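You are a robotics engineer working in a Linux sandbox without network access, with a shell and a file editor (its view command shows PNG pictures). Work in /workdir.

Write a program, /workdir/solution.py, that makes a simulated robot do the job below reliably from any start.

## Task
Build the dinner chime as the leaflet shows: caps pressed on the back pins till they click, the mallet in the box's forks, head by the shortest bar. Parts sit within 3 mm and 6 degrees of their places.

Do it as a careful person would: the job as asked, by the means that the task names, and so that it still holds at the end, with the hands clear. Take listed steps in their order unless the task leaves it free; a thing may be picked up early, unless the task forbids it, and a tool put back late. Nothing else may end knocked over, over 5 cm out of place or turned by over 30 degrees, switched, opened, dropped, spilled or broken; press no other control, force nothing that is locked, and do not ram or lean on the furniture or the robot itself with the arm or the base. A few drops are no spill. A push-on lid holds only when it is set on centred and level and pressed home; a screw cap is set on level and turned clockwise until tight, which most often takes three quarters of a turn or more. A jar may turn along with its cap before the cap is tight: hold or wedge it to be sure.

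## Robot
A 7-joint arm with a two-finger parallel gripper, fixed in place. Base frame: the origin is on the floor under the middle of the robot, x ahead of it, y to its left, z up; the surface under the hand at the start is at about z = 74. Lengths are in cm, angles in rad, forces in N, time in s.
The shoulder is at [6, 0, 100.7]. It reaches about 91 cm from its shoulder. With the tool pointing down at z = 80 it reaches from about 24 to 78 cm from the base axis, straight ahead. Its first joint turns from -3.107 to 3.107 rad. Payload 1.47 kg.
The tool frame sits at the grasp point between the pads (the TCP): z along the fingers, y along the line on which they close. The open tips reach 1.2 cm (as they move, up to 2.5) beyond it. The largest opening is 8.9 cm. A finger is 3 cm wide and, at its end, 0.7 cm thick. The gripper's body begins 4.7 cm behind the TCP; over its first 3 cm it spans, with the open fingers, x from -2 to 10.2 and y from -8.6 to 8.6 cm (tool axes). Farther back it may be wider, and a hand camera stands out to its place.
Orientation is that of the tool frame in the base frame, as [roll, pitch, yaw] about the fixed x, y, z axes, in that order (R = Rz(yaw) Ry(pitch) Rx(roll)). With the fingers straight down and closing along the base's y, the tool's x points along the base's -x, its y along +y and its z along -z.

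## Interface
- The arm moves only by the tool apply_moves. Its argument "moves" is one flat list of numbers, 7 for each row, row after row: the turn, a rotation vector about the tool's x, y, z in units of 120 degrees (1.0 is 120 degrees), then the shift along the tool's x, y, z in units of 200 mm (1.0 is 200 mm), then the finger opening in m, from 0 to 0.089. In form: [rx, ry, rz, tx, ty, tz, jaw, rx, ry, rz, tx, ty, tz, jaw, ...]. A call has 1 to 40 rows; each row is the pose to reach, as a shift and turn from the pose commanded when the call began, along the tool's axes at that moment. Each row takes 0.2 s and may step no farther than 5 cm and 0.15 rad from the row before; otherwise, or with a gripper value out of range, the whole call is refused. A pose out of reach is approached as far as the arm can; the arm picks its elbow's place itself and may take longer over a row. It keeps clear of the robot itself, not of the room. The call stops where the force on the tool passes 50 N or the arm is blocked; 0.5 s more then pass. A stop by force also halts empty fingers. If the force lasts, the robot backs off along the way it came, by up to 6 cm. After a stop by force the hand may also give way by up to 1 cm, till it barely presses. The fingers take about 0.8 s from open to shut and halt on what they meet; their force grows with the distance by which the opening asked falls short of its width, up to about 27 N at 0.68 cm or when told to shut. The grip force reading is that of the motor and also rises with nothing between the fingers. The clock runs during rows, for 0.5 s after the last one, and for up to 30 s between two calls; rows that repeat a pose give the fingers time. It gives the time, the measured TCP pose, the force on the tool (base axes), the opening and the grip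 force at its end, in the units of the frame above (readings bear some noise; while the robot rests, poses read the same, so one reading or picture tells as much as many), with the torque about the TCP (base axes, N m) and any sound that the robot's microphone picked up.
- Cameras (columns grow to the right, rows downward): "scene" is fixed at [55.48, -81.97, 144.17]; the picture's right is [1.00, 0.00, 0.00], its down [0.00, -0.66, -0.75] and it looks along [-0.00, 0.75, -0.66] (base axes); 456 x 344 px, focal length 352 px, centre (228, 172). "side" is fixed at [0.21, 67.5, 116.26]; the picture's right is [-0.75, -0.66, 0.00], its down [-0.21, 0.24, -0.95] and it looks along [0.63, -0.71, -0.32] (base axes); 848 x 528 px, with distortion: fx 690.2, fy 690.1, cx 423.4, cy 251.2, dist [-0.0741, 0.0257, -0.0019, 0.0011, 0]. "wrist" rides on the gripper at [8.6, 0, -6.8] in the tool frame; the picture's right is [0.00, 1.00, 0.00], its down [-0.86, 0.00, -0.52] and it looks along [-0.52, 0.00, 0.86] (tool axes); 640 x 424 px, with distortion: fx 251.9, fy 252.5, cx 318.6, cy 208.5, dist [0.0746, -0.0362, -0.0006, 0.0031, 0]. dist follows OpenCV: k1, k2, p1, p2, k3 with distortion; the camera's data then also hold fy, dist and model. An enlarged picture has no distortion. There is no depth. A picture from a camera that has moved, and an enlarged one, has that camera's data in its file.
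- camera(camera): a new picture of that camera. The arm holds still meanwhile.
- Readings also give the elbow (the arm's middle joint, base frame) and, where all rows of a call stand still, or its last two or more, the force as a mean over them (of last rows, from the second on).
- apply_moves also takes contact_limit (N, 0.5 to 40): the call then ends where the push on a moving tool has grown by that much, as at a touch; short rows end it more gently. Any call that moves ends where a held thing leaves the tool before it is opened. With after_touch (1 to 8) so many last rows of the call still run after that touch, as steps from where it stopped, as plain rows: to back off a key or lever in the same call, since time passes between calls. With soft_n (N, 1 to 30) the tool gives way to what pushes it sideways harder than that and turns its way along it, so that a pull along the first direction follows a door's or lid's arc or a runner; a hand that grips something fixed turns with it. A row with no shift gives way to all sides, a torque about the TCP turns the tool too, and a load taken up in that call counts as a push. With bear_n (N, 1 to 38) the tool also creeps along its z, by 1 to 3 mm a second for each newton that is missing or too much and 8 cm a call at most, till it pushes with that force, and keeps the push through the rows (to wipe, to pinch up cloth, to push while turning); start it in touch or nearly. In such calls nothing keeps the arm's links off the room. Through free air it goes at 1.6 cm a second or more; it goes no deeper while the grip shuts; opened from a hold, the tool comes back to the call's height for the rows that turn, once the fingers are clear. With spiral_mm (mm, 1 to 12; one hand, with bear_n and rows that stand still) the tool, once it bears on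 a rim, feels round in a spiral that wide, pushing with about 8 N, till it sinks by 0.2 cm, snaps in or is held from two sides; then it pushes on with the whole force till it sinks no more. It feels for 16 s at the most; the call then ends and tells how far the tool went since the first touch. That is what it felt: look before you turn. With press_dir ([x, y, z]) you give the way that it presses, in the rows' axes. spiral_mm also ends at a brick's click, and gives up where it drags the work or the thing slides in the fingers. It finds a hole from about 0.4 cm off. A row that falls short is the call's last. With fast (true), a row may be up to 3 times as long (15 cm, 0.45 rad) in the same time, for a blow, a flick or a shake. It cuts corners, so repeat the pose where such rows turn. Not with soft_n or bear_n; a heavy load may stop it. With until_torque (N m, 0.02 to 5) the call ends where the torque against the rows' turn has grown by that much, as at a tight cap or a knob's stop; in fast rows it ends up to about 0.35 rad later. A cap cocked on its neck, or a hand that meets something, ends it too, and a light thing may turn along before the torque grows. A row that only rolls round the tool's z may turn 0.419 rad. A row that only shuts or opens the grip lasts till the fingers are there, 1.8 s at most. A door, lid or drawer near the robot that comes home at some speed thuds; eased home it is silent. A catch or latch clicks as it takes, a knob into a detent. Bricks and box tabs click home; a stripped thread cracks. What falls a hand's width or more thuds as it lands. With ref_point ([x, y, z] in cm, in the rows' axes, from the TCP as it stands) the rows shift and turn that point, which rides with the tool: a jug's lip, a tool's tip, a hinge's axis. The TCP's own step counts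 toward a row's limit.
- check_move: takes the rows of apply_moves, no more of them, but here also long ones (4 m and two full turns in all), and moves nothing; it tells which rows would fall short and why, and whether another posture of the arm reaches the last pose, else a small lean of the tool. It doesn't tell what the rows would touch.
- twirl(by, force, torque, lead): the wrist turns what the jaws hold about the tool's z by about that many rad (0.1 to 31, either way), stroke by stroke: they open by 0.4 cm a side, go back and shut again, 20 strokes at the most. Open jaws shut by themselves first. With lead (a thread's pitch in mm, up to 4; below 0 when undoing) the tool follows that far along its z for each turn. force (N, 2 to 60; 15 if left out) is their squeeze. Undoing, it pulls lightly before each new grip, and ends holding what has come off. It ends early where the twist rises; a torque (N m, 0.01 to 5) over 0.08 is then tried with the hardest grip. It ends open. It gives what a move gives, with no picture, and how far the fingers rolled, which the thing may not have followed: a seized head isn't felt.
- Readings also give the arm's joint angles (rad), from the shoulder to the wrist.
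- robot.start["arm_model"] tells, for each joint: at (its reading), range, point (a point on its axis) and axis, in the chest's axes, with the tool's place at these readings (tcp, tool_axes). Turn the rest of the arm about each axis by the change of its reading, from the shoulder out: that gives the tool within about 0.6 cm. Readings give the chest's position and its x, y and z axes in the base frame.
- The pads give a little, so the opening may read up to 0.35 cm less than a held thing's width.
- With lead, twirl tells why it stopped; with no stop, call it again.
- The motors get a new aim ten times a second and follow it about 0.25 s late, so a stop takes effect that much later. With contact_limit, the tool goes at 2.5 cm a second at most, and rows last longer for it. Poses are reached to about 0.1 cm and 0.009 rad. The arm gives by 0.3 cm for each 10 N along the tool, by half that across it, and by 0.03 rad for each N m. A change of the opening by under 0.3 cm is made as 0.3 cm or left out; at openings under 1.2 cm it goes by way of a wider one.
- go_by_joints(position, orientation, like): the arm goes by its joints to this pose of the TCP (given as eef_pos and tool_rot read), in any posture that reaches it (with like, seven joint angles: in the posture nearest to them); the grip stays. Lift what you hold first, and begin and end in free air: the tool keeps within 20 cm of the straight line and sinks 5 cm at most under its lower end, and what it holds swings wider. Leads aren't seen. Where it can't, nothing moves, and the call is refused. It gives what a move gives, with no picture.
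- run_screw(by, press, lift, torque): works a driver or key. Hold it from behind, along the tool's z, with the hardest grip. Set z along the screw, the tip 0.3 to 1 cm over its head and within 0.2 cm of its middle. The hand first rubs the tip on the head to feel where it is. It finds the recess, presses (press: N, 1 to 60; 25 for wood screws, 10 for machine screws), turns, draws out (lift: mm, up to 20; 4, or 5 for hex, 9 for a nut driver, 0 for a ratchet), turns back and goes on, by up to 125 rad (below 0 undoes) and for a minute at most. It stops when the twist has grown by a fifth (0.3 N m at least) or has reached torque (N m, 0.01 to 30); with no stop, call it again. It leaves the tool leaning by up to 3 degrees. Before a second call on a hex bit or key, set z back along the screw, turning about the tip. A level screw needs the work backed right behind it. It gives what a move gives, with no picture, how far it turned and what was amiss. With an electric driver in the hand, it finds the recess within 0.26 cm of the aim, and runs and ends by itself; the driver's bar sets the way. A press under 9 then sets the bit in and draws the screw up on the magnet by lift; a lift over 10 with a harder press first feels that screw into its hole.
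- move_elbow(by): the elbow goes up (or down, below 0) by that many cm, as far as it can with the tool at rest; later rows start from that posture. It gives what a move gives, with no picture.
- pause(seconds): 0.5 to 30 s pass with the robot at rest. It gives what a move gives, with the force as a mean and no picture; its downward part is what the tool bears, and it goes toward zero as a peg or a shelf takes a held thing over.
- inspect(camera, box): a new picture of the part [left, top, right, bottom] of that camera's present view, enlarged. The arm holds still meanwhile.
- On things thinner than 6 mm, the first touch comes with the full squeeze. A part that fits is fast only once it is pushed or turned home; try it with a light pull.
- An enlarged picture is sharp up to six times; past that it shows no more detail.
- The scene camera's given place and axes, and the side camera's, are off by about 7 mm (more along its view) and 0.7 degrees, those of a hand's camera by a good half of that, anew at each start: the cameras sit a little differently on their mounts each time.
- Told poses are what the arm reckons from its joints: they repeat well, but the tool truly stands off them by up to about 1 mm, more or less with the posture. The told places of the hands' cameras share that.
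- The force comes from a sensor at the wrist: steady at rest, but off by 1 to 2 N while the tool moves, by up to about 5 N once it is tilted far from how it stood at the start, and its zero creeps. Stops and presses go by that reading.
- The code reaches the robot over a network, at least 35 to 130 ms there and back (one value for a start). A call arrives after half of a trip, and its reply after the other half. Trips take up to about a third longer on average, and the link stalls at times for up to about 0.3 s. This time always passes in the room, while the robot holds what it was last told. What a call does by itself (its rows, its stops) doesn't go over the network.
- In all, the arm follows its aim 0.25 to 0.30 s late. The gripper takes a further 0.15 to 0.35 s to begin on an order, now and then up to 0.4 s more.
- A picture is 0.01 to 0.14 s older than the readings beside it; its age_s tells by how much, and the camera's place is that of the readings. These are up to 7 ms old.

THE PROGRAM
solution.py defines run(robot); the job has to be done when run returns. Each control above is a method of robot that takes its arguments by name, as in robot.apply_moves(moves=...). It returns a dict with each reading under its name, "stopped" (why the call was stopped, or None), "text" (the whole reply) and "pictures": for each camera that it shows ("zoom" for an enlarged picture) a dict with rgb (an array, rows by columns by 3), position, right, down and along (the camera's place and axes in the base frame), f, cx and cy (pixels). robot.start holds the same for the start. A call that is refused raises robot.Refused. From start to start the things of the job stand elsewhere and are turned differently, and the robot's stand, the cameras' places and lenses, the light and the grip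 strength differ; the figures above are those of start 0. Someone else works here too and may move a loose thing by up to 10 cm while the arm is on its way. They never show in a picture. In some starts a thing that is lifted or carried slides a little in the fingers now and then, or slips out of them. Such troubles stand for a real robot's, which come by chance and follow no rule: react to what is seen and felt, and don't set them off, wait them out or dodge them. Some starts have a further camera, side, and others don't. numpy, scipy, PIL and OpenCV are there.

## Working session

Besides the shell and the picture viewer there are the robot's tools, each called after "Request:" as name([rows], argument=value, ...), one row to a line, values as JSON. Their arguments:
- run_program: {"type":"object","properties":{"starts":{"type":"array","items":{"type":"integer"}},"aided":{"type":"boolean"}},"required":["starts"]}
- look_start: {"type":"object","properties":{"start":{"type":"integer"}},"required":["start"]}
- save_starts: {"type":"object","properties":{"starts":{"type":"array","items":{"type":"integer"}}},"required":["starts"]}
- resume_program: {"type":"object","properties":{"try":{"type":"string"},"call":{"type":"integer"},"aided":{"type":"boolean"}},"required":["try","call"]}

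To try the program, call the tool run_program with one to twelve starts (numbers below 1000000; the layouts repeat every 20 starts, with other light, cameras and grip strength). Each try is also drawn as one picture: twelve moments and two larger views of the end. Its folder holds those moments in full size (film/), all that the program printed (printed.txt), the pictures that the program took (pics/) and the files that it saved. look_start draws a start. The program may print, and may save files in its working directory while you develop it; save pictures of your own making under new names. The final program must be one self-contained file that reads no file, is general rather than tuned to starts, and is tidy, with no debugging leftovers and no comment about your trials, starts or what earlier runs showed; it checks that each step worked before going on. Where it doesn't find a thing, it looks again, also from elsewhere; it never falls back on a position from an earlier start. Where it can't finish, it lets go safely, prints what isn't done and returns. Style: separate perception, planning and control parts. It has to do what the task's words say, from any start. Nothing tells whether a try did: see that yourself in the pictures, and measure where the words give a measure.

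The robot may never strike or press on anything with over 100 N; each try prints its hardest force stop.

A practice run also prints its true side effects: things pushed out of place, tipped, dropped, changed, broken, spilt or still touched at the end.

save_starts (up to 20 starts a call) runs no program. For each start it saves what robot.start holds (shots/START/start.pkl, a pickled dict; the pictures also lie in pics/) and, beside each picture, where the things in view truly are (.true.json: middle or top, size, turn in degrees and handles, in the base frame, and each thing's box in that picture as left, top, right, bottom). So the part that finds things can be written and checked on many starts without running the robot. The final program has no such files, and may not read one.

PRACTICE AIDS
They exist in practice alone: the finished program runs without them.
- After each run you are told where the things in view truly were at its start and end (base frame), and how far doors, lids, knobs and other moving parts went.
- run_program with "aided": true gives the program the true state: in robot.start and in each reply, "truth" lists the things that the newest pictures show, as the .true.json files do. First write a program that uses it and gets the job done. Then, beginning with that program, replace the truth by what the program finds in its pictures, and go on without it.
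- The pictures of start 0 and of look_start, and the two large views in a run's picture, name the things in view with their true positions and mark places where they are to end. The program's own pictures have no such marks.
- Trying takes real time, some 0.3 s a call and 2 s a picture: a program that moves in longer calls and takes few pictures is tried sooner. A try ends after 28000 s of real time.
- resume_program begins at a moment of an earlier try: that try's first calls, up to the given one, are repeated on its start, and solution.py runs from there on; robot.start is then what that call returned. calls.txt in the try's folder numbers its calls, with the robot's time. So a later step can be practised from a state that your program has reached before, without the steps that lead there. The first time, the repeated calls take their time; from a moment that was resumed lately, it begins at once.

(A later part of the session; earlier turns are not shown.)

```bash
cd /workdir && cat src/60_job.py
```

```text
# ---------------------------------------------------------------------------------------------------------------------
# The job
# ---------------------------------------------------------------------------------------------------------------------

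TRANSIT_HEIGHT = 13.0
STRAIGHTENING_HEIGHT = 28.0
TOUCH_FORCE = 4.0
WIDE_OPEN = 8.9


class Job:
    def __init__(self, robot):
        self.arm = Arm(robot)
        self.eye = Eye(robot, self.arm)
        self.scene = Scene(leaflet_steps())
        self.grip = None        # the held part's pose in the tool frame
        self.mislaid = []       # (shape, spot) of parts that have to be looked for

    # Getting about

    @property
    def transit_z(self):
        return self.scene.table_z + TRANSIT_HEIGHT

    def over(self, tool):
        return within_reach(shifted(tool, UP * max(self.transit_z - tool[2, 3], 0.0)))

    def cross_to(self, tool, opening=None):
        """Up clear of everything, then across to over a pose."""
        arm = self.arm
        arm.rise_to(self.transit_z)
        if arm.wrist_over or not arm.travel(self.over(tool), opening):
            arm.straighten(self.scene.table_z + STRAIGHTENING_HEIGHT)
            if not arm.travel(self.over(tool), opening):
                self.scene.shunned.append(tool)
                raise OutOfReach("the arm did not reach a pose")

    def look_from(self, tool):
        with suppress(OutOfReach):
            self.cross_to(tool, None if self.arm.holding else WIDE_OPEN)
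        return self.eye.look()

    def release(self, shape):
        self.arm.set_jaw(max(release_opening(shape), self.arm.opening + 0.6))
        self.arm.rise_to(self.transit_z, 5.0, rest=2)

    # Getting to know the table

    def survey(self):
        scene = self.scene
        for attempt in range(4):
            poses = search_poses(scene.table_z) if attempt % 2 else survey_poses(scene.table_z, azimuth_of(self.arm.pose[:3, 3]))
            views = [self.look_from(pose) for pose in poses]
            fits = list(filter(None, (find_box(view, scene.top_z) for view in views)))
            if fits:
                scene.box = max(fits, key=lambda fit: fit.support * fit.seen).pose
                nearer = self.calibrate()
                if nearer:
                    for view in views + nearer:
                        scene.update(view)
                    return
        raise Unfinished("the box was not found")

    def calibrate(self):
        """Fit the camera's mount to views of the box from several sides; returns these views if they all agree."""
        scene, mount = self.scene, self.eye.mount
        middle = scene.box[:3, 3]
        views = [self.look_from(camera_pose(middle, distance, azimuth_of(middle) + rad(turn), rad(lean)))
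                 for distance, turn, lean in ((42.0, 0, 31), (26.0, -80, 10), (26.0, 0, 22), (26.0, 80, 0))]

        def fit_mount(box):
            return fit_shape(BOX, scene.level(box), views, (2.0, 2.0, 0.05, 0.002, 0.002, 0.2), (1.5, 1.0, 0.8, 0.5, 0.3, 0.15, 0.1),
                             scene.fork_screens(box), mount).pose

        box = fit_mount(scene.box)
        still = (0.02, 0.02, 0.1, 0.001, 0.001, 0.001)
        if min(fit_shape(BOX, box, [view], still, (0.2, 0.1), scene.fork_screens(box)).support for view in views) < 0.7:
            mount.error = np.eye(4)
            return None
        scene.box = scene.level(box)
        self.feel_height()
        fit_mount(box)
        return views

    def feel_height(self):
        """Touch a free spot on the box's top with the shut fingers."""
        scene, arm = self.scene, self.arm

        def spot():
            return min(apply(scene.box, [(0, -8.0, 0), (0, 10.0, 0), (-11.5, 1.5, 0), (11.5, 1.5, 0)]), key=radius_of)

        for _ in range(4):
            self.cross_to(hand_pose(spot(), yaw_of(arm.pose)), 0.0)
            self.find_box_again(self.eye.look())
            if np.linalg.norm(spot()[:2] - arm.pose[:2, 3]) < 0.8:
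                touched = arm.lower(arm.z - tip_length(0.0) - scene.top_z + 1.5, 2.0, 3.0)
                if touched and abs(arm.z - tip_length(0.0) - scene.top_z) < 1.5:
                    scene.table_z = arm.z - tip_length(0.0) - BOX_HEIGHT
                    scene.box = scene.level(scene.box)
                    return

    def find_box_again(self, view, screens=()):
        """Tells whether the view at hand showed the box; if not, it is looked for from higher up."""
        if self.scene.follow_box(view, screens):
            return True
        middle = self.scene.box[:3, 3]
        for distance, turn in ((30.0, 0.0), (38.0, 0.7), (38.0, -0.7)):
            view = self.look_from(camera_pose(middle, distance, azimuth_of(middle) + turn, rad(22)))
            if self.scene.follow_box(view, envelope(self.arm.holding, view.tool @ self.grip) if self.arm.holding else ()):
                return False
        raise Setback("the box is not to be seen")

    # Looking for a part

    def examine(self, shape, spot):
        """Look for a part round a spot from three sides, and note it however it lies."""
        scene = self.scene
        views = [self.look_from(pose) for pose in poses_round(spot)]
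        if np.linalg.norm(spot - scene.box[:3, 3]) < 20:
            scene.follow_box(views[-1])
        screens = scene.screens_of(shape.kind)
        for cloud in carve_lumps(views, shape, spot, 22.0, scene.table_z, screens)[:3]:
            middle, near = cloud.mean(axis=0), []
            for pose in reversed(poses_round(middle)):
                view = self.look_from(pose)
                near.append(self.eye.zoom(view, middle, 5.0) if shape is CAP else view)
            for close in carve_lumps(near, shape, middle, 0.8 * shape.size[0] + 2.0, scene.table_z, screens)[:1]:
                fit = fit_anyhow(shape, close, near, screens)
                if fit.support > 0.65 and fit.seen > 0.3:
                    scene.loose.append(Part(shape, settled(shape, fit.pose, scene.table_z), strayed=True))
                    return True
        return False

    def find(self, shape):
        """The known parts of this shape, after a look where one was mislaid and, if need be, all over the table."""
        scene = self.scene
        while self.mislaid:
            lost, spot = self.mislaid.pop()
            if len(scene.lying(lost)) < scene.needed(lost):
                self.examine(lost, spot)
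        tried = []
        for pose in [camera_pose(scene.box[:3, 3], 34.0, azimuth_of(scene.box[:3, 3]), rad(22))] + search_poses(scene.table_z):
            if scene.lying(shape):
                break
            view = self.look_from(pose)
            scene.update(view)
            for spot in scene.unexplained(view, shape):
                if not scene.lying(shape) and len(tried) < 6 and all(np.linalg.norm(spot - other) > 8 for other in tried):
                    tried.append(spot)
                    self.examine(shape, spot)
        if not scene.lying(shape):
            raise Setback(f"no {shape.kind} was found")
        return scene.lying(shape)

    # Taking a part

    def fetch(self, step):
        """Get hold of the step's part in a grip that lets it be seated; tells whether that was needed."""
        scene = self.scene
        for _ in range(8):
            parts = self.find(step.shape)
            for part in parts:
                shift, angle = scene.misfit(step, part.pose)
                if step.shape is not CAP and np.linalg.norm(shift) < 0.28 and angle < rad(4):
                    scene.loose.remove(part)
                    return False
            for strayed, purpose in product((True, False), (step, None)):
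                options = [(plan_grasp(scene, part, purpose, self.arm.turn), part) for part in parts if part.strayed == strayed]
                options = [option for option in options if option[0]]
                if options:
                    if self.take(*min(options, key=lambda option: option[0].cost)):
                        if purpose is step:
                            return True
                        self.put_down()
                    break
            else:
                self.rake(parts[0])
        raise Setback("the part could not be taken")

    def mislay(self, part):
        if part in self.scene.loose:
            self.scene.loose.remove(part)
        self.mislaid.append((part.shape, part.pose[:3, 3]))

    def take(self, grasp, part):
        """Grip a part and lift it a little; tells whether it was there and is now held."""
        arm, scene = self.arm, self.scene
        on_part = inverse(part.pose) @ grasp.tool

        def tool_at(height):
            return shifted(part.pose @ on_part, UP * height)

        def still_there(closely):
            view = self.eye.look()
            scene.update(view)
            if closely:
                view = self.eye.zoom(view, part.pose[:3, 3], 4.0)
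            as_thought = scene.follow(part, view) and not (closely and bore_agreement(view, part.pose) < 0)
            return part in scene.loose and (as_thought or part.strayed)

        self.cross_to(grasp.tool, grasp.opening + 2.0)
        if still_there(part.shape is CAP):
            arm.jaw = grasp.opening
            if not arm.slide(tool_at(2.8), 2.5, TOUCH_FORCE + 2, rest=2) and still_there(False):
                arm.slide(tool_at(2.2), 2.5, TOUCH_FORCE + 2)
                arm.slide(tool_at(0.0), 1.5, TOUCH_FORCE)
                if arm.z < tool_at(0.25)[2, 3] and arm.close_on(part.shape):
                    scene.take_up(part)
                    self.grip = grasp.grip
                    if not arm.slide(shifted(arm.pose, UP * 2.5), 2.5, 10.0):
                        return True
                scene.shunned.append(grasp.tool)
                arm.set_jaw(grasp.opening)
        self.mislay(part)
        return False

    def put_down(self):
        """Set the held part down in the open, to be looked at and taken afresh."""
        shape = self.arm.holding
        tool, _ = plan_parking(self.scene, shape, self.grip)
        if tool is None:
            raise Unfinished("there is no place to put the part down")
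        self.cross_to(tool)
        if not self.arm.slide(shifted(tool, UP * 1.5), 2.5, TOUCH_FORCE):
            self.arm.slide(shifted(tool, -UP * 0.6), 1.0, 3.0)
        self.mislaid.append((shape, apply(tool, self.grip[:3, 3])))
        self.release(shape)

    def rake(self, part):
        """Draw a part that cannot be gripped nearer with the finger tips."""
        plan = plan_rake(self.scene, part)
        if plan is None:
            raise Unfinished(f"a {part.shape.kind} lies out of reach")
        self.cross_to(plan[0], 0.0)
        before = part.pose
        if self.scene.follow(part, self.eye.look()) or part.strayed:
            behind, drawn = (part.pose @ inverse(before) @ pose for pose in plan)
            if not self.arm.slide(behind, 2.0, TOUCH_FORCE):
                self.arm.slide(drawn, 2.0, 8.0)
                self.arm.slide(shifted(self.arm.pose, 0.15 * (behind - drawn)[:3, 3] + UP * 0.5), 2.0)
        self.mislay(part)

    # Seating it

    def sight(self, step):
        """Look how the part lies in the hand and where the box stands; tells whether the hand could stay put."""
        view = self.eye.look()
        close = self.eye.zoom(view, apply(view.tool, self.grip[:3, 3]), 4.0) if step.shape is CAP else view
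        fit = fit_in_hand(step.shape, self.grip, close)
        if fit.support > 0.4:
            self.grip = inverse(view.tool) @ fit.pose
        return self.find_box_again(view, envelope(step.shape, view.tool @ self.grip))

    def seat(self, step):
        """Bring the held part over its seat, lower it onto the pins or into the forks, and press a cap home."""
        arm, scene = self.arm, self.scene
        seat, misses = None, 0

        def tool_at(height):
            return shifted(scene.box @ seat @ inverse(self.grip), UP * height)

        for _ in range(8):
            seat, _ = plan_seating(scene, step, self.grip, arm.turn)
            if seat is None or misses == 3:
                break
            if gap_xy(arm.pose, tool_at(0.0)) > 1.0 or np.linalg.norm(turn_between(arm.pose, tool_at(0.0))) > 0.1:
                self.cross_to(tool_at(0.0))
                if not self.sight(step) or gap_xy(arm.pose, self.over(tool_at(0.0))) > 2.5:
                    continue
            arm.slide(tool_at(step.entry + 0.6), 2.5, TOUCH_FORCE + 2, rest=2)
            if not self.sight(step) or gap_xy(arm.pose, tool_at(0.0)) > 1.0:
                continue
            arm.slide(tool_at(step.entry + 0.35), 1.0, rest=1)
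            arm.slide(tool_at(-0.4), 1.0, TOUCH_FORCE)
            if arm.z > tool_at(0.4)[2, 3]:
                arm.bear_down(6.0, rows=math.ceil(8 * min(arm.z - tool_at(0.0)[2, 3], 3.0)))
            if arm.z > tool_at(0.4)[2, 3]:
                arm.bear_down(6.0, spiral_mm=5)
            if self.press_home(tool_at(0.0)[2, 3]) if step.shape is CAP else arm.z < tool_at(0.6)[2, 3]:
                return
            misses += 1
            arm.rise_to(tool_at(step.entry + 0.6)[2, 3], 2.0)
        raise Setback("it did not go on")

    def press_home(self, seated_z):
        """Press the cap till it clicks. With no click heard, a light pull tells whether it is fast all the same."""
        arm, clicks = self.arm, self.arm.clicks
        for force in (8.0, 12.0, 16.0, 20.0, 25.0, 25.0):
            arm.lower(force * 0.06, 1.0, force)
            if arm.clicks > clicks:
                return True
            if not -0.7 < arm.z - seated_z < 0.7:
                break
        return arm.lower(-1.0, 0.5, 4.0)

    def confirm(self, step, from_above=False):
        """The pose in which a part is seen on its seat, from where the hand is or else from right above; None if it is not."""
        scene = self.scene
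        for lean in ([] if from_above else [None]) + [18, 5]:
            spot = apply(scene.box, step.seat[:3, 3])
            heading = min(yaw_of(scene.box) + np.radians([-90, 90]), key=lambda heading: abs(wrap(heading - azimuth_of(spot))))
            view = self.eye.look() if lean is None else self.look_from(camera_pose(spot, 23.0, heading, rad(lean)))
            pose = scene.sight_seated(step, view) if scene.follow_box(view) else None
            if pose is not None:
                return pose
        return None

    def true_up_mallet(self, step, hand_on_box):
        """The forks do not centre the mallet lengthwise, so it is measured from above and shifted till it is in place."""
        arm, scene = self.arm, self.scene
        for tolerance in (0.12, 0.12, 0.15, 0.25):
            pose = self.confirm(step, from_above=True)
            if pose is None:
                return False
            off = scene.misfit(step, pose)[0][0]
            if abs(off) < tolerance:
                return True
            tool = scene.box @ hand_on_box
            self.cross_to(tool, release_opening(MALLET) + 0.4)
            arm.slide(tool, 2.0, TOUCH_FORCE)
            if not arm.close_on(MALLET):
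                self.release(MALLET)
                return False
            arm.slide(shifted(arm.pose, UP * 0.3 - off * scene.box[:3, 0]), 1.0, rest=2)
            arm.lower(0.7, 1.0, TOUCH_FORCE)
            hand_on_box = inverse(scene.box) @ arm.pose
            self.release(MALLET)
        return False

    def place(self, step):
        """One try at a step. A part that is not seen on its seat afterwards counts as mislaid."""
        scene = self.scene
        if not self.fetch(step):
            scene.done.append(step)
            return
        self.seat(step)
        hand_on_box = inverse(scene.box) @ self.arm.pose
        self.release(step.shape)
        scene.done.append(step)
        holds = False
        try:
            holds = self.true_up_mallet(step, hand_on_box) if step.shape is MALLET else step.shape is CAP or self.confirm(step) is not None
        finally:
            if not holds:
                scene.done.remove(step)
                self.mislaid.append((step.shape, apply(scene.box, step.seat[:3, 3])))

    def build(self, step):
        for _ in range(7):
            try:
                if self.arm.holding is not None:
                    self.put_down()
                self.place(step)
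            except Setback as setback:
                print(f"{step.name}: {setback}")
                if isinstance(setback, Dropped):
                    self.mislaid.append((step.shape, apply(self.arm.pose, self.grip[:3, 3]) * [1, 1, 0] + UP * (self.scene.table_z + 2.0)))
            if step in self.scene.done:
                return
        raise Unfinished(f"the {step.name} could not be seated")

    def check(self):
        """The steps whose parts are not seen in place from above, with the hand clear."""
        scene, doubtful = self.scene, list(self.scene.done)
        middle = scene.box[:3, 3]
        for turn in (0.0, 1.2, -1.2):
            if doubtful:
                view = self.look_from(camera_pose(middle, 28.0, azimuth_of(middle) + turn, rad(18)))
                if scene.follow_box(view):
                    doubtful = [step for step in doubtful if scene.sight_seated(step, view) is None]
        return doubtful

    def let_go(self):
        """Leave the table safely: put down what is held, and lift the hand clear."""
        try:
            if self.arm.holding is not None:
                self.put_down()
        except (Setback, Unfinished):
            if self.arm.holding is not None:
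                self.arm.lower(self.arm.z - self.scene.table_z, 2.0, TOUCH_FORCE)
                self.release(self.arm.holding)
        self.arm.rise_to(self.transit_z + 3.0)


def run(robot):
    job = Job(robot)
    try:
        job.survey()
        for step in job.scene.wanted:
            job.build(step)
        doubtful = job.check()
        print("Not seen in place: " + ", ".join(step.name for step in doubtful) if doubtful else "The dinner chime is built.")
    except (Setback, Unfinished) as reason:
        print(f"Not done ({reason}):", ", ".join(step.name for step in job.scene.wanted if step not in job.scene.done))
        with suppress(Setback):
            job.let_go()
```

```bash
cd /workdir && cat src/50_arm.py src/40_plan.py
```

```text
# ---------------------------------------------------------------------------------------------------------------------
# Control
# ---------------------------------------------------------------------------------------------------------------------

class Setback(Exception):
    """A try at a step went wrong in a way that a fresh look and another try may mend."""


class Dropped(Setback):
    """The held part has left the fingers."""


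class OutOfReach(Setback):
    """The arm cannot get to a pose."""


class Unfinished(Exception):
    """The job cannot be finished."""


class Arm:
    """Moves in the base frame, on top of the robot's rows."""

    def __init__(self, robot):
        self.robot = robot
        self.jaw = robot.start["opening"]
        self.holding = None
        self.clicks = 0
        self._note(robot.start)

    def _note(self, reply):
        self.reply = reply
        self.pose = pose_of(Rotation.from_euler("xyz", reply["tool_rot"]).as_matrix(), reply["eef_pos"])
        self.opening = reply["opening"]

    @property
    def z(self):
        return self.pose[2, 3]

    @property
    def turn(self):
        """The wrist's turn, unwrapped to the side that the last joint is really on."""
        turn = wrist_turn(self.pose)
        return turn + 2 * math.pi * round((-self.reply["joint angles"][6] - turn) / (2 * math.pi))

    @property
    def wrist_over(self):
        """Whether the wrist has passed its straight position, beyond which the planned paths do not hold."""
        joints = self.reply["joint angles"]
        return joints[5] < -0.1 or abs(joints[4]) > 2.2

    def _call(self, control, **arguments):
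        try:
            self._note(control(**arguments))
        except self.robot.Refused as refusal:
            raise OutOfReach(f"a move was refused: {refusal}") from refusal
        heard = self.reply["text"].lower().partition("heard:")[2].partition("\n")[0]
        self.clicks += "snap" in heard or "click" in heard
        if self.holding is not None and self.opening < self.holding.size[1] - 0.6:
            self.holding = None
            raise Dropped("it slipped out of the fingers")
        return self.reply["stopped"]

    def _send(self, poses, **options):
        """Run one row for each pose. Returns why the call was stopped, if it was."""
        moves = []
        for pose in poses:
            step = inverse(self.pose) @ pose
            moves += [*turn_between(np.eye(4), step) / rad(120), *step[:3, 3] / 20.0, min(self.jaw, 8.9) / 100]
        return self._call(self.robot.apply_moves, moves=np.array(moves).tolist(), **options)

    def straighten(self, z):
        """Rise to a height and go by the joints into the arm's usual posture, with the elbow up and the wrist bent down."""
        azimuth = azimuth_of(self.pose[:3, 3])
        self.travel(hand_pose(polar(azimuth, 50.0, z), yaw_of(self.pose), rad(10)))
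        for height in (z, z + 10.0) if self.z > z - 6.0 else ():
            with suppress(OutOfReach):
                self._call(self.robot.go_by_joints, position=polar(azimuth, 50.0, height).tolist(),
                           orientation=[math.pi, rad(-15), azimuth], like=[azimuth, 0.0, 0.0, 2.1, 0.0, 0.8, 0.0])
                return

    def travel(self, goal, opening=None):
        """Through free air to the goal, where the arm comes to rest; tells whether it got there."""
        if opening is not None:
            self.jaw = opening
        step_cm, step_rad = (4.5, 0.135) if self.holding is None else (3.0, 0.11)
        for _ in range(8):
            rows = plan_path(self.pose, self.turn, goal, step_cm, step_rad)
            last = len(rows) <= 20
            stopped = self._send(rows + [goal] * 2 if last else rows[:18])
            if stopped and "force" in stopped:
                raise Setback("the hand met something on its way")
            if last and np.linalg.norm(self.pose[:3, 3] - goal[:3, 3]) < 0.5 and np.linalg.norm(turn_between(self.pose, goal)) < 0.03:
                return True
            if last and not stopped:
                break
        return False

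    def slide(self, goal, speed, limit=None, rest=0):
        """Straight to the goal at a speed in cm/s. With a force limit, tells whether a touch ended the move."""
        step = inverse(self.pose) @ goal
        six = np.concatenate([step[:3, 3], turn_between(np.eye(4), step)])
        count = max(math.ceil(np.linalg.norm(six[:3]) / (0.2 * speed)), math.ceil(np.linalg.norm(six[3:]) / 0.08), 1)
        count = min(count, 40 - rest)
        rows = [self.pose @ twist(six * k / count) for k in range(1, count + 1)] + [goal] * rest
        stopped = self._send(rows, **({} if limit is None else {"contact_limit": limit}))
        return bool(stopped) and "force" in stopped

    def lower(self, depth, speed, limit):
        return self.slide(shifted(self.pose, -UP * depth), speed, limit)

    def bear_down(self, force, rows=3, **options):
        """Push down with a steady force, and follow as far as the held part gives way meanwhile."""
        self._send([self.pose] * rows, bear_n=force, press_dir=(self.pose[:3, :3].T @ -UP).tolist(), **options)

    def rise_to(self, z, speed=12.0, rest=0):
        if z > self.z + 0.1:
            self.slide(within_reach(shifted(self.pose, UP * (z - self.z)), max(LONGEST_STRETCH + 0.3, stretch(self.pose))), speed, rest=rest)

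    def set_jaw(self, opening):
        self.jaw, self.holding = opening, None
        self._send([self.pose])

    def close_on(self, shape):
        """Shut the fingers; tells whether something as wide as this part is between them."""
        self.set_jaw(0.0)
        if -0.5 < self.opening - shape.size[1] < (0.8 if shape is CAP else 0.4):
            self.holding = shape
        return self.holding is not None


class Eye:
    """The hand camera. Its told pose is finer than the tool's reading, so each picture also sharpens the arm's pose."""

    def __init__(self, robot, arm):
        self.robot, self.arm = robot, arm
        self.mount = Mount()
        self._on_tool = []

    def look(self):
        return self._view(self.robot.camera(camera="wrist")["pictures"]["wrist"])

    def zoom(self, view, point, times):
        """An enlarged picture round a point; `view` is a plain one from the same place."""
        height, width = view.rgb.shape[:2]
        half = np.array([width, height]) / (2 * times)
        centre = np.clip(view.project(point[None])[0][0], half, np.array([width, height]) - half)
        box = [int(round(value)) for value in (*(centre - half), *(centre + half))]
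        return self._view(self.robot.inspect(camera="wrist", box=box)["pictures"]["zoom"], view.table_colour)

    def _view(self, picture, table_colour=None):
        told = told_pose(picture)
        if len(self._on_tool) < 8:
            self._on_tool.append(inverse(self.arm.pose) @ told)
        on_tool = np.array(self._on_tool)
        mean = pose_of(Rotation.from_matrix(on_tool[:, :3, :3]).mean().as_matrix(), on_tool[:, :3, 3].mean(axis=0))
        self.arm.pose = told @ inverse(mean)
        return View(picture, self.arm.pose, self.arm.opening, self.mount, table_colour)

# ---------------------------------------------------------------------------------------------------------------------
# Planning
# ---------------------------------------------------------------------------------------------------------------------

WRIST_BEHIND_TCP, WRIST_OFFSET, WRIST_RADIUS = 24.7, 7.6, 6.0
UPPER_ARM, FOREARM, FOREARM_KINK = 29.8, 35.1, 0.22
LONGEST_STRETCH = 64.2
EASY_BEND, LEAST_BEND = 0.25, -0.05
WRIST_TURN_LIMIT = rad(168)
FINGER_HALF_WIDTH = 1.5
OUT_OF_THE_QUESTION = 1e3


@dataclass
class GraspStyle:
    """How a kind of part is taken, across its width."""
    tips_at: tuple          # height of the fingers' lowest edge, from the part's middle; all but the first are for strays
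    offsets: tuple          # along its length
    best_offset: float
    offset_scale: float
    leans: tuple            # degrees about the closing line; above 0 the camera rises
    best_lean: float
    lean_scale: float
    rolls: tuple = (0,)     # degrees about the part's length, where it lies and where it is seated
    roll_scale: float = 5.0


LEANS = (-15, -8, 0, 8, 15, 22, 30, 38, 45)
GRASP_STYLES = {
    "strip": GraspStyle((-0.35, -0.05), tuple(np.linspace(-8, 8, 9)), 2.0, 5.0, LEANS, 0.0, 24.0, (0, -2, 2, -4, 4), 3.5),
    "bar": GraspStyle((-0.9, -0.5, -0.16), (-1.2, -0.6, 0.0, 0.6, 1.2), 0.2, 1.0, LEANS, 0.0, 18.0),
    "cap": GraspStyle((-0.58, -0.3, 0.0), (0.0,), 0.0, 1.0, (0, 8, 15, 22, 30, 36, 42, 48, 54), 12.0, 30.0),
    "mallet": GraspStyle((-1.2, -0.8, -0.4), (-3.6, -2.0, 0.0, 1.5, 3.0), 1.5, 5.0, LEANS, 0.0, 28.0,
                         (0, -10, 10, -20, 20, -30, 30), 12.0),
}
CAP_TURNING_STYLE = GraspStyle((-0.58, -0.3, 0.0), (-0.5, 0.0, 0.5, 0.9, 1.3), 0.5, 2.0, (-14, -7, 0, 12, 24, 35, 45, 55, 65), 0.0, 50.0)


@dataclass
class Grasp:
    tool: np.ndarray        # where the TCP goes
    opening: float          # on the way there
    grip: np.ndarray        # the part's pose in the tool frame once it is held
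    cost: float


def hand_pose(position, heading, lean=0.0, roll=0.0):
    """Fingers down with the camera toward the heading; then leaning that way, then rolled sideways."""
    return pose_of(Rotation.from_euler("xyz", [math.pi + roll, -lean, heading]).as_matrix(), position)


def hand_angles(pose):
    roll, pitch, heading = Rotation.from_matrix(pose[:3, :3]).as_euler("xyz")
    return heading, -pitch, wrap(roll - math.pi)


def polar(azimuth, radius, z):
    return np.array([SHOULDER[0] + radius * math.cos(azimuth), SHOULDER[1] + radius * math.sin(azimuth), z])


def wrist_turn(pose):
    """The heading as counted from straight away from the robot; the last joint cannot take it through half a turn."""
    return wrap(yaw_of(pose) - azimuth_of(pose[:3, 3]))


def wrist_centre(pose):
    along = pose[:3, 2]
    joint = pose[:3, 3] - WRIST_BEHIND_TCP * along
    inward = SHOULDER - joint - ((SHOULDER - joint) @ along) * along
    return joint + WRIST_OFFSET * inward / max(np.linalg.norm(inward), 1e-6)


def stretch(pose):
    return float(np.linalg.norm(wrist_centre(pose) - SHOULDER))


def wrist_bend(pose):
    """How far the tool points down from, or aside of, the forearm's line. Near and below 0 the wrist may flip over."""
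    centre = wrist_centre(pose)
    length = np.clip(np.linalg.norm(centre - SHOULDER), 10.0, LONGEST_STRETCH)
    under_elbow = math.acos((length ** 2 + FOREARM ** 2 - UPPER_ARM ** 2) / (2 * length * FOREARM))
    dip = math.atan2(SHOULDER[2] - centre[2], radius_of(centre)) + under_elbow + FOREARM_KINK
    _, aside, up = Rotation.from_euler("yz", [dip, azimuth_of(centre)]).as_matrix().T @ pose[:3, 2]
    return 0.6 * abs(aside) - up


def within_reach(pose, limit=LONGEST_STRETCH):
    """The pose, drawn toward the robot as far as it has to be."""
    inward = SHOULDER - polar(azimuth_of(pose[:3, 3]), 0.25, SHOULDER[2])
    while stretch(pose) > limit and radius_of(pose[:3, 3]) > 30:
        pose = shifted(pose, inward)
    return pose


def posture_cost(pose, rise):
    """How awkward the pose, and the way down to it from that much higher, is for the arm."""
    length, turn = max(stretch(pose), stretch(shifted(pose, UP * rise)) - 0.3), abs(wrist_turn(pose))
    bend = wrist_bend(pose)
    if length > LONGEST_STRETCH or turn > WRIST_TURN_LIMIT or bend < LEAST_BEND:
        return OUT_OF_THE_QUESTION
    return 0.12 * max(length - 60.0, 0) ** 2 + (max(turn - rad(100), 0) / rad(50)) ** 2 + (max(EASY_BEND - bend, 0) / 0.2) ** 2


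def hand_points(opening, tip):
    """Points on the fingers, and on the rest of the hand, in the tool frame."""
    fingers = [[x, side * (opening / 2 + share * thick), tip - height]
               for height, thick in ((0, 0.7), (0.5, 0.7), (1.0, 0.8), (1.6, 0.9), (2.3, 1.1), (3.0, 1.25), (3.7, 1.4), (4.5, 2.2), (5.5, 3.0), (6.5, 4.1))
               for x in np.linspace(-FINGER_HALF_WIDTH, FINGER_HALF_WIDTH, 7) for side in (-1, 1) for share in (0.0, 1.0)]
    camera = [[x, y, -4.7] for x in (6.0, 8.2, 10.4) for y in (-2.5, 0.0, 2.5)]
    body = np.vstack([ring(1.0, count=16) * [4.0, 5.5, 0] + UP * z for z in (-7.7, -11.0, -15.0, -19.0, -23.0)])
    return np.array(fingers), np.vstack([camera, body])


def crowding_cost(scene, tool, opening, things):
    """How near the hand comes to anything, or to a pose that failed. The tips may come close over what lies under them."""
    fingers, rest = (apply(tool, points) for points in hand_points(opening, tip_length(opening)))
    lowest = fingers[:, 2].min()
    beside = [(pose, size) for pose, size in things if apply(pose, cuboid(size))[:, 2].max() > lowest - 0.08]
    gaps = [distance_to(beside, fingers).min() + 0.1 if beside else 9.0,
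            min(distance_to(things, rest).min(), rest[:, 2].min() - scene.table_z) - 0.6,
            distance_to(things, wrist_centre(tool)[None])[0] - WRIST_RADIUS - 0.6]
    if min(gaps) < -0.15 or lowest < scene.table_z:
        return OUT_OF_THE_QUESTION
    failures = sum(gap_xy(tool, other) < 3.0 and np.linalg.norm(turn_between(tool, other)) < 0.3 for other in scene.shunned)
    return 12.0 * max(0.6 - min(gaps), 0) ** 2 + 4.0 * failures


def hand_on_part(width, tips_at, offset, lean, roll=0.0, opening=0.0):
    """The tool's pose in a part's frame. A leaning finger takes the part near its lower corner."""
    tool = hand_pose(np.zeros(3), 0.0, lean)
    corner = np.array([-math.copysign(FINGER_HALF_WIDTH, lean), 0.0, tip_length(width)])
    anchor = corner * [np.interp(abs(lean), np.radians([0, 10, 45]), [0.0, 0.4, 0.95]), 1, 1]
    lift = abs(math.sin(roll)) * (opening / 2 + 0.7)
    return shifted(tool, [offset - apply(tool, anchor)[0], 0.0, tips_at + lift - apply(tool, corner)[2]])


def release_opening(shape):
    return shape.size[1] + 1.0


def roomiest(scene, options, opening, things):
    """Of options (cost, tool pose, result), the result that is best once the hand's room is counted, and its cost."""
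    best = (None, OUT_OF_THE_QUESTION)
    for cost, tool, result in sorted(options, key=lambda option: option[0]):
        if cost >= best[1]:
            break
        cost += crowding_cost(scene, tool, opening, things)
        if cost < best[1]:
            best = (result, cost)
    return best


def plan_seating(scene, step, grip, turn_now=None):
    """The best of the part's like seats for this grip, in the box's frame, and its cost."""
    options = []
    for likeness in likenesses(step.shape):
        for roll in GRASP_STYLES[step.shape.kind].rolls:
            lift = abs(math.sin(rad(roll))) * (2.0 if step.shape is STRIP else 0.0)
            seat = step.seat @ likeness @ twist([0, 0, lift, rad(roll), 0, 0])
            tool = scene.box @ seat @ inverse(grip)
            travel = 0.0 if turn_now is None else 0.1 * abs(wrist_turn(tool) - turn_now)
            options.append((posture_cost(tool, 6.0) + travel + min((roll / 3.5) ** 2, 4.0), tool, seat))
    return roomiest(scene, options, release_opening(step.shape), scene.obstacles(but=step))


def cap_set_downs(grip):
    """(cost, lean, TCP height) for setting a held cap on the table. It costs least where the cap will settle upright."""
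    options = []
    for lean in np.radians(np.arange(-20, 71, 6)):
        tool = hand_pose(np.zeros(3), 0.0, lean)
        tilt = tilt_of(tool @ grip)
        quarters = round(tilt / (math.pi / 2))
        cap = apply(tool @ grip, CAP.pieces[0].points)[:, 2].min()
        fingers = apply(tool, [[x, 0, tip_length(CAP.size[1])] for x in (-FINGER_HALF_WIDTH, FINGER_HALF_WIDTH)])[:, 2].min() - 0.12
        cost = 8.0 * quarters + ((tilt - quarters * math.pi / 2) / rad(15)) ** 2 + (max(cap - fingers, 0) / 0.3) ** 2 + (lean / rad(60)) ** 4
        options.append((cost, lean, -min(cap, fingers)))
    return options


def plan_parking(scene, shape, grip):
    """The hand's pose for putting the held part down where another was taken from, and its cost."""
    things, options = scene.obstacles(), []
    if shape is CAP:
        spots = [apply(part.pose, (share * part.shape.size[0], 0, 0)) for part in scene.taken if part.shape in (STRIP, CAP)
                 for share in ((-0.4, -0.2, 0.0, 0.2, 0.4) if part.shape is STRIP else (0.0,))]
        set_downs = sorted(cap_set_downs(grip))[:6]
        for spot, room in zip(spots, distance_to(things, np.array(spots))):
            for cost, lean, height in set_downs:
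                for turn in (0.0, -0.8, 0.8, -1.3, 1.3, -1.8, 1.8):
                    tool = hand_pose(np.zeros(3), azimuth_of(spot) + turn, lean)
                    tool = shifted(tool, [*(spot - (tool @ grip)[:3, 3])[:2], scene.table_z + height])
                    awkward = ((radius_of(spot) - 54.0) / 14.0) ** 2 + 0.1 * max(9.0 - room, 0) ** 2 + 0.2 * turn ** 2
                    options.append((cost + awkward + posture_cost(tool, 6.0), tool, tool))
    else:
        for part in scene.taken:
            spine = apply(part.pose, np.linspace(-0.5, 0.5, 11)[:, None] * [shape.size[0], 0, 0])
            if part.shape is shape and (shape is not STRIP or distance_to(things, spine).min() > 1.2):
                tools = [shifted(part.pose @ likeness @ inverse(grip), UP * 0.3) for likeness in likenesses(shape)]
                options += [(posture_cost(tool, 6.0), tool, tool) for tool in tools]
    return roomiest(scene, options, release_opening(shape), things)


def grasp_frames(part):
    """(frame, width, cost) for each way across a part: the fingers close along the frame's y."""
    if part.shape is not CAP:
        return [(part.pose @ flat_pose(0, 0, 0, turn), part.shape.size[1], 0.0) for turn in (0.0, math.pi)]
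    axis, frames = part.pose[:3, 2], []
    for degrees in range(0, 360, 15):
        frame = flat_pose(*part.pose[:3, 3], math.atan2(axis[1], axis[0]) + rad(degrees))
        slant = abs(axis @ frame[:3, 1])
        askew = slant * math.sqrt(max(1 - slant ** 2, 0.0))
        frames.append((frame, CAP.size[1] * (1 + 0.83 * askew), 12.0 * askew + slant))
    return frames


def grasps_on(part, style):
    """All grasps of this style, costed by themselves alone."""
    lies_on_barrel = part.shape is CAP and abs(part.pose[2, 2]) < 0.7
    for frame, width, frame_cost in grasp_frames(part):
        sign = frame[:3, 0] @ part.pose[:3, 0] if part.shape is MALLET else 1.0
        depths = style.tips_at if part.strayed else style.tips_at[:1]
        for (rank, tips_at), offset, lean, roll in product(enumerate(depths), style.offsets, style.leans, style.rolls):
            if lies_on_barrel and tips_at > -0.2 and abs(frame[:3, 1] @ part.pose[:3, 2]) < 0.9:
                continue
            for play, tightness in ((1.3, 0.0), (0.7, 0.6)):
                held = hand_on_part(part.shape.size[1], tips_at, sign * offset, rad(lean), rad(roll), width + play)
                tool = frame @ twist([0, 0, 0, rad(roll), 0, 0]) @ held
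                cost = posture_cost(tool, 5.0) + frame_cost + tightness + 1.5 * rank + (roll / style.roll_scale) ** 2 \
                    + ((offset - style.best_offset) / style.offset_scale) ** 2 + ((lean - style.best_lean) / style.lean_scale) ** 2
                # The pads square up a flat-sided part, while a round one stays as it lay.
                grip = inverse(held) if part.shape.holes else inverse(tool) @ part.pose
                yield Grasp(tool, width + play, grip, cost)


def plan_grasp(scene, part, step, turn_now):
    """The best way to take a part such that it can be seated for this step or, with no step, put down in the open."""
    turning = part.shape is CAP and step is None
    if part.shape is CAP and not turning and tilt_of(part.pose) > rad(5):
        return None

    def sequel_cost(grip):
        if step is not None:
            return plan_seating(scene, step, grip)[1]
        return min(cap_set_downs(grip))[0] if turning else plan_parking(scene, part.shape, grip)[1]

    things, sequels, best = scene.obstacles(but=part), {}, None
    grasps = list(grasps_on(part, CAP_TURNING_STYLE if turning else GRASP_STYLES[part.shape.kind]))
    for grasp in grasps:
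        grasp.cost += 0.1 * abs(wrist_turn(grasp.tool) - turn_now)
    for grasp in sorted(grasps, key=lambda grasp: grasp.cost):
        to_beat = best.cost if best else OUT_OF_THE_QUESTION
        if grasp.cost >= to_beat:
            break
        key = (np.round(grasp.grip[:3, 2 if part.shape is CAP else 0:], 2) + 0.0).tobytes()
        if grasp.cost + sequels.get(key, 0.0) < to_beat:
            grasp.cost += crowding_cost(scene, grasp.tool, grasp.opening, things)
            if grasp.cost < to_beat and key not in sequels:
                sequels[key] = sequel_cost(grasp.grip)
            grasp.cost += sequels.get(key, 0.0)
            if grasp.cost < to_beat:
                best = grasp
    return best


def plan_rake(scene, part):
    """For a part that cannot be gripped: where the shut fingers go down behind its nearer end, and where they draw it to."""
    reach = max(part.shape.size[0] / 2 - 2.0, 0.0)
    end = min(apply(part.pose, [(-reach, 0, 0), (reach, 0, 0)]), key=radius_of)
    headings = azimuth_of(end) + np.radians(np.arange(-90, 91, 30)) if part.shape is CAP else yaw_of(part.pose) + np.radians([-90, 90])
    corners, things, options = apply(part.pose, cuboid(part.shape.size)), scene.obstacles(but=part), []
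    low, high = corners[:, 2].min(), corners[:, 2].max()
    for heading, lean in product(headings, np.radians([12, 20, 28, 36, 44, 52])):
        outward = np.array([math.cos(heading), math.sin(heading), 0.0])
        behind = ((corners - part.pose[:3, 3]) @ outward).max() + 0.5 + (high - low - 0.3) * math.tan(lean)
        tool = hand_pose(np.zeros(3), heading, lean)
        tool = shifted(tool, [*(end + behind * outward)[:2], low + 0.3] - apply(tool, (-FINGER_HALF_WIDTH, 0, tip_length(0.0))))
        drawn = shifted(tool, -outward * 5.5)
        cost = posture_cost(tool, 5.0) + wrap(heading - azimuth_of(end)) ** 2 + lean + crowding_cost(scene, drawn, 0.0, things)
        options.append((cost, tool, (tool, drawn)))
    return roomiest(scene, options, 0.0, things)[0]


def plan_path(start, turn_now, goal, step_cm, step_rad):
    """Poses from start to goal that swing round the shoulder and keep the wrist bent and its last joint off its limit."""
    def numbers(pose, turn):
        _, lean, roll = hand_angles(pose)
        return np.array([azimuth_of(pose[:3, 3]), radius_of(pose[:3, 3]), pose[2, 3], turn, lean, roll])

    def sweep(first, last):
        change = np.abs(last - first)
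        extent = max((change[0] * max(first[1], last[1]) + change[1] + change[2]) / step_cm, (change[0] + change[3:].sum()) / step_rad)
        return [within_reach(hand_pose(polar(azimuth, radius, z), azimuth + turn, lean, roll), limit)
                for azimuth, radius, z, turn, lean, roll in np.linspace(first, last, 6 * math.ceil(extent) + 2)[1:]]

    limit = max(LONGEST_STRETCH - 1.0, stretch(start), stretch(goal)) + 0.01
    ends = numbers(start, turn_now), numbers(goal, wrist_turn(goal))
    path = sweep(*ends)
    if min(map(wrist_bend, path[::4])) < min(EASY_BEND, wrist_bend(start), wrist_bend(goal)) - 0.03:
        upright = [end * [1, 1, 1, 1, 0, 1] for end in ends]
        path = sweep(ends[0], upright[0]) + sweep(*upright) + sweep(upright[1], ends[1])
    rows = [start]
    for before, pose in zip([start] + path, path):
        if np.linalg.norm(pose[:3, 3] - rows[-1][:3, 3]) > step_cm or np.linalg.norm(turn_between(rows[-1], pose)) > step_rad:
            rows.append(before)
    return rows[1:] + [goal]


def camera_pose(target, distance, heading, lean):
    """The hand's pose from which its camera sees the target a little above the middle of the picture."""
    tool = hand_pose(np.zeros(3), heading, lean)
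    sight = tool[:3, :3] @ np.array([-0.33, 0.0, 0.94])
    tool = within_reach(shifted(tool, target - distance * sight - apply(tool, (8.6, 0.0, -6.8))), LONGEST_STRETCH - 1.5)
    return tool if wrist_bend(tool) > EASY_BEND or lean < 0 else camera_pose(target, distance, heading, lean - rad(3))


def poses_round(spot):
    """Three hand poses that see a spot from well apart."""
    azimuth, radius = azimuth_of(spot), radius_of(spot)
    frame, lean = flat_pose(*spot, azimuth), rad(np.interp(radius, [40, 70], [5, 26]))
    offsets = ((2.0, -9.0, 0.0), (-9.0 if radius > 45 else 10.0, 0.0, 0.0), (2.0, 9.0, 0.0))
    return [camera_pose(target, 23.0, azimuth, lean) for target in apply(frame, offsets)]


def survey_poses(table_z, azimuth_now):
    """Hand poses whose pictures together cover the table, beginning on the side that the hand is on."""
    azimuths = np.radians([-60, -20, 20] if azimuth_now < rad(-20) else [20, -20, -60])
    return [hand_pose(polar(azimuth, 52.0, table_z + 38.0), azimuth, rad(31)) for azimuth in azimuths]


def search_poses(table_z):
    """Nearer views of the whole table: out along its far part and back along its near one."""
    far = [hand_pose(polar(azimuth, 62.0, table_z + 24.0), azimuth, rad(28)) for azimuth in np.radians(np.arange(-85, 60, 28))]
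    near = [hand_pose(polar(azimuth, 40.0, table_z + 24.0), azimuth, rad(8)) for azimuth in np.radians(np.arange(45, -90, -42))]
    return far + near
```

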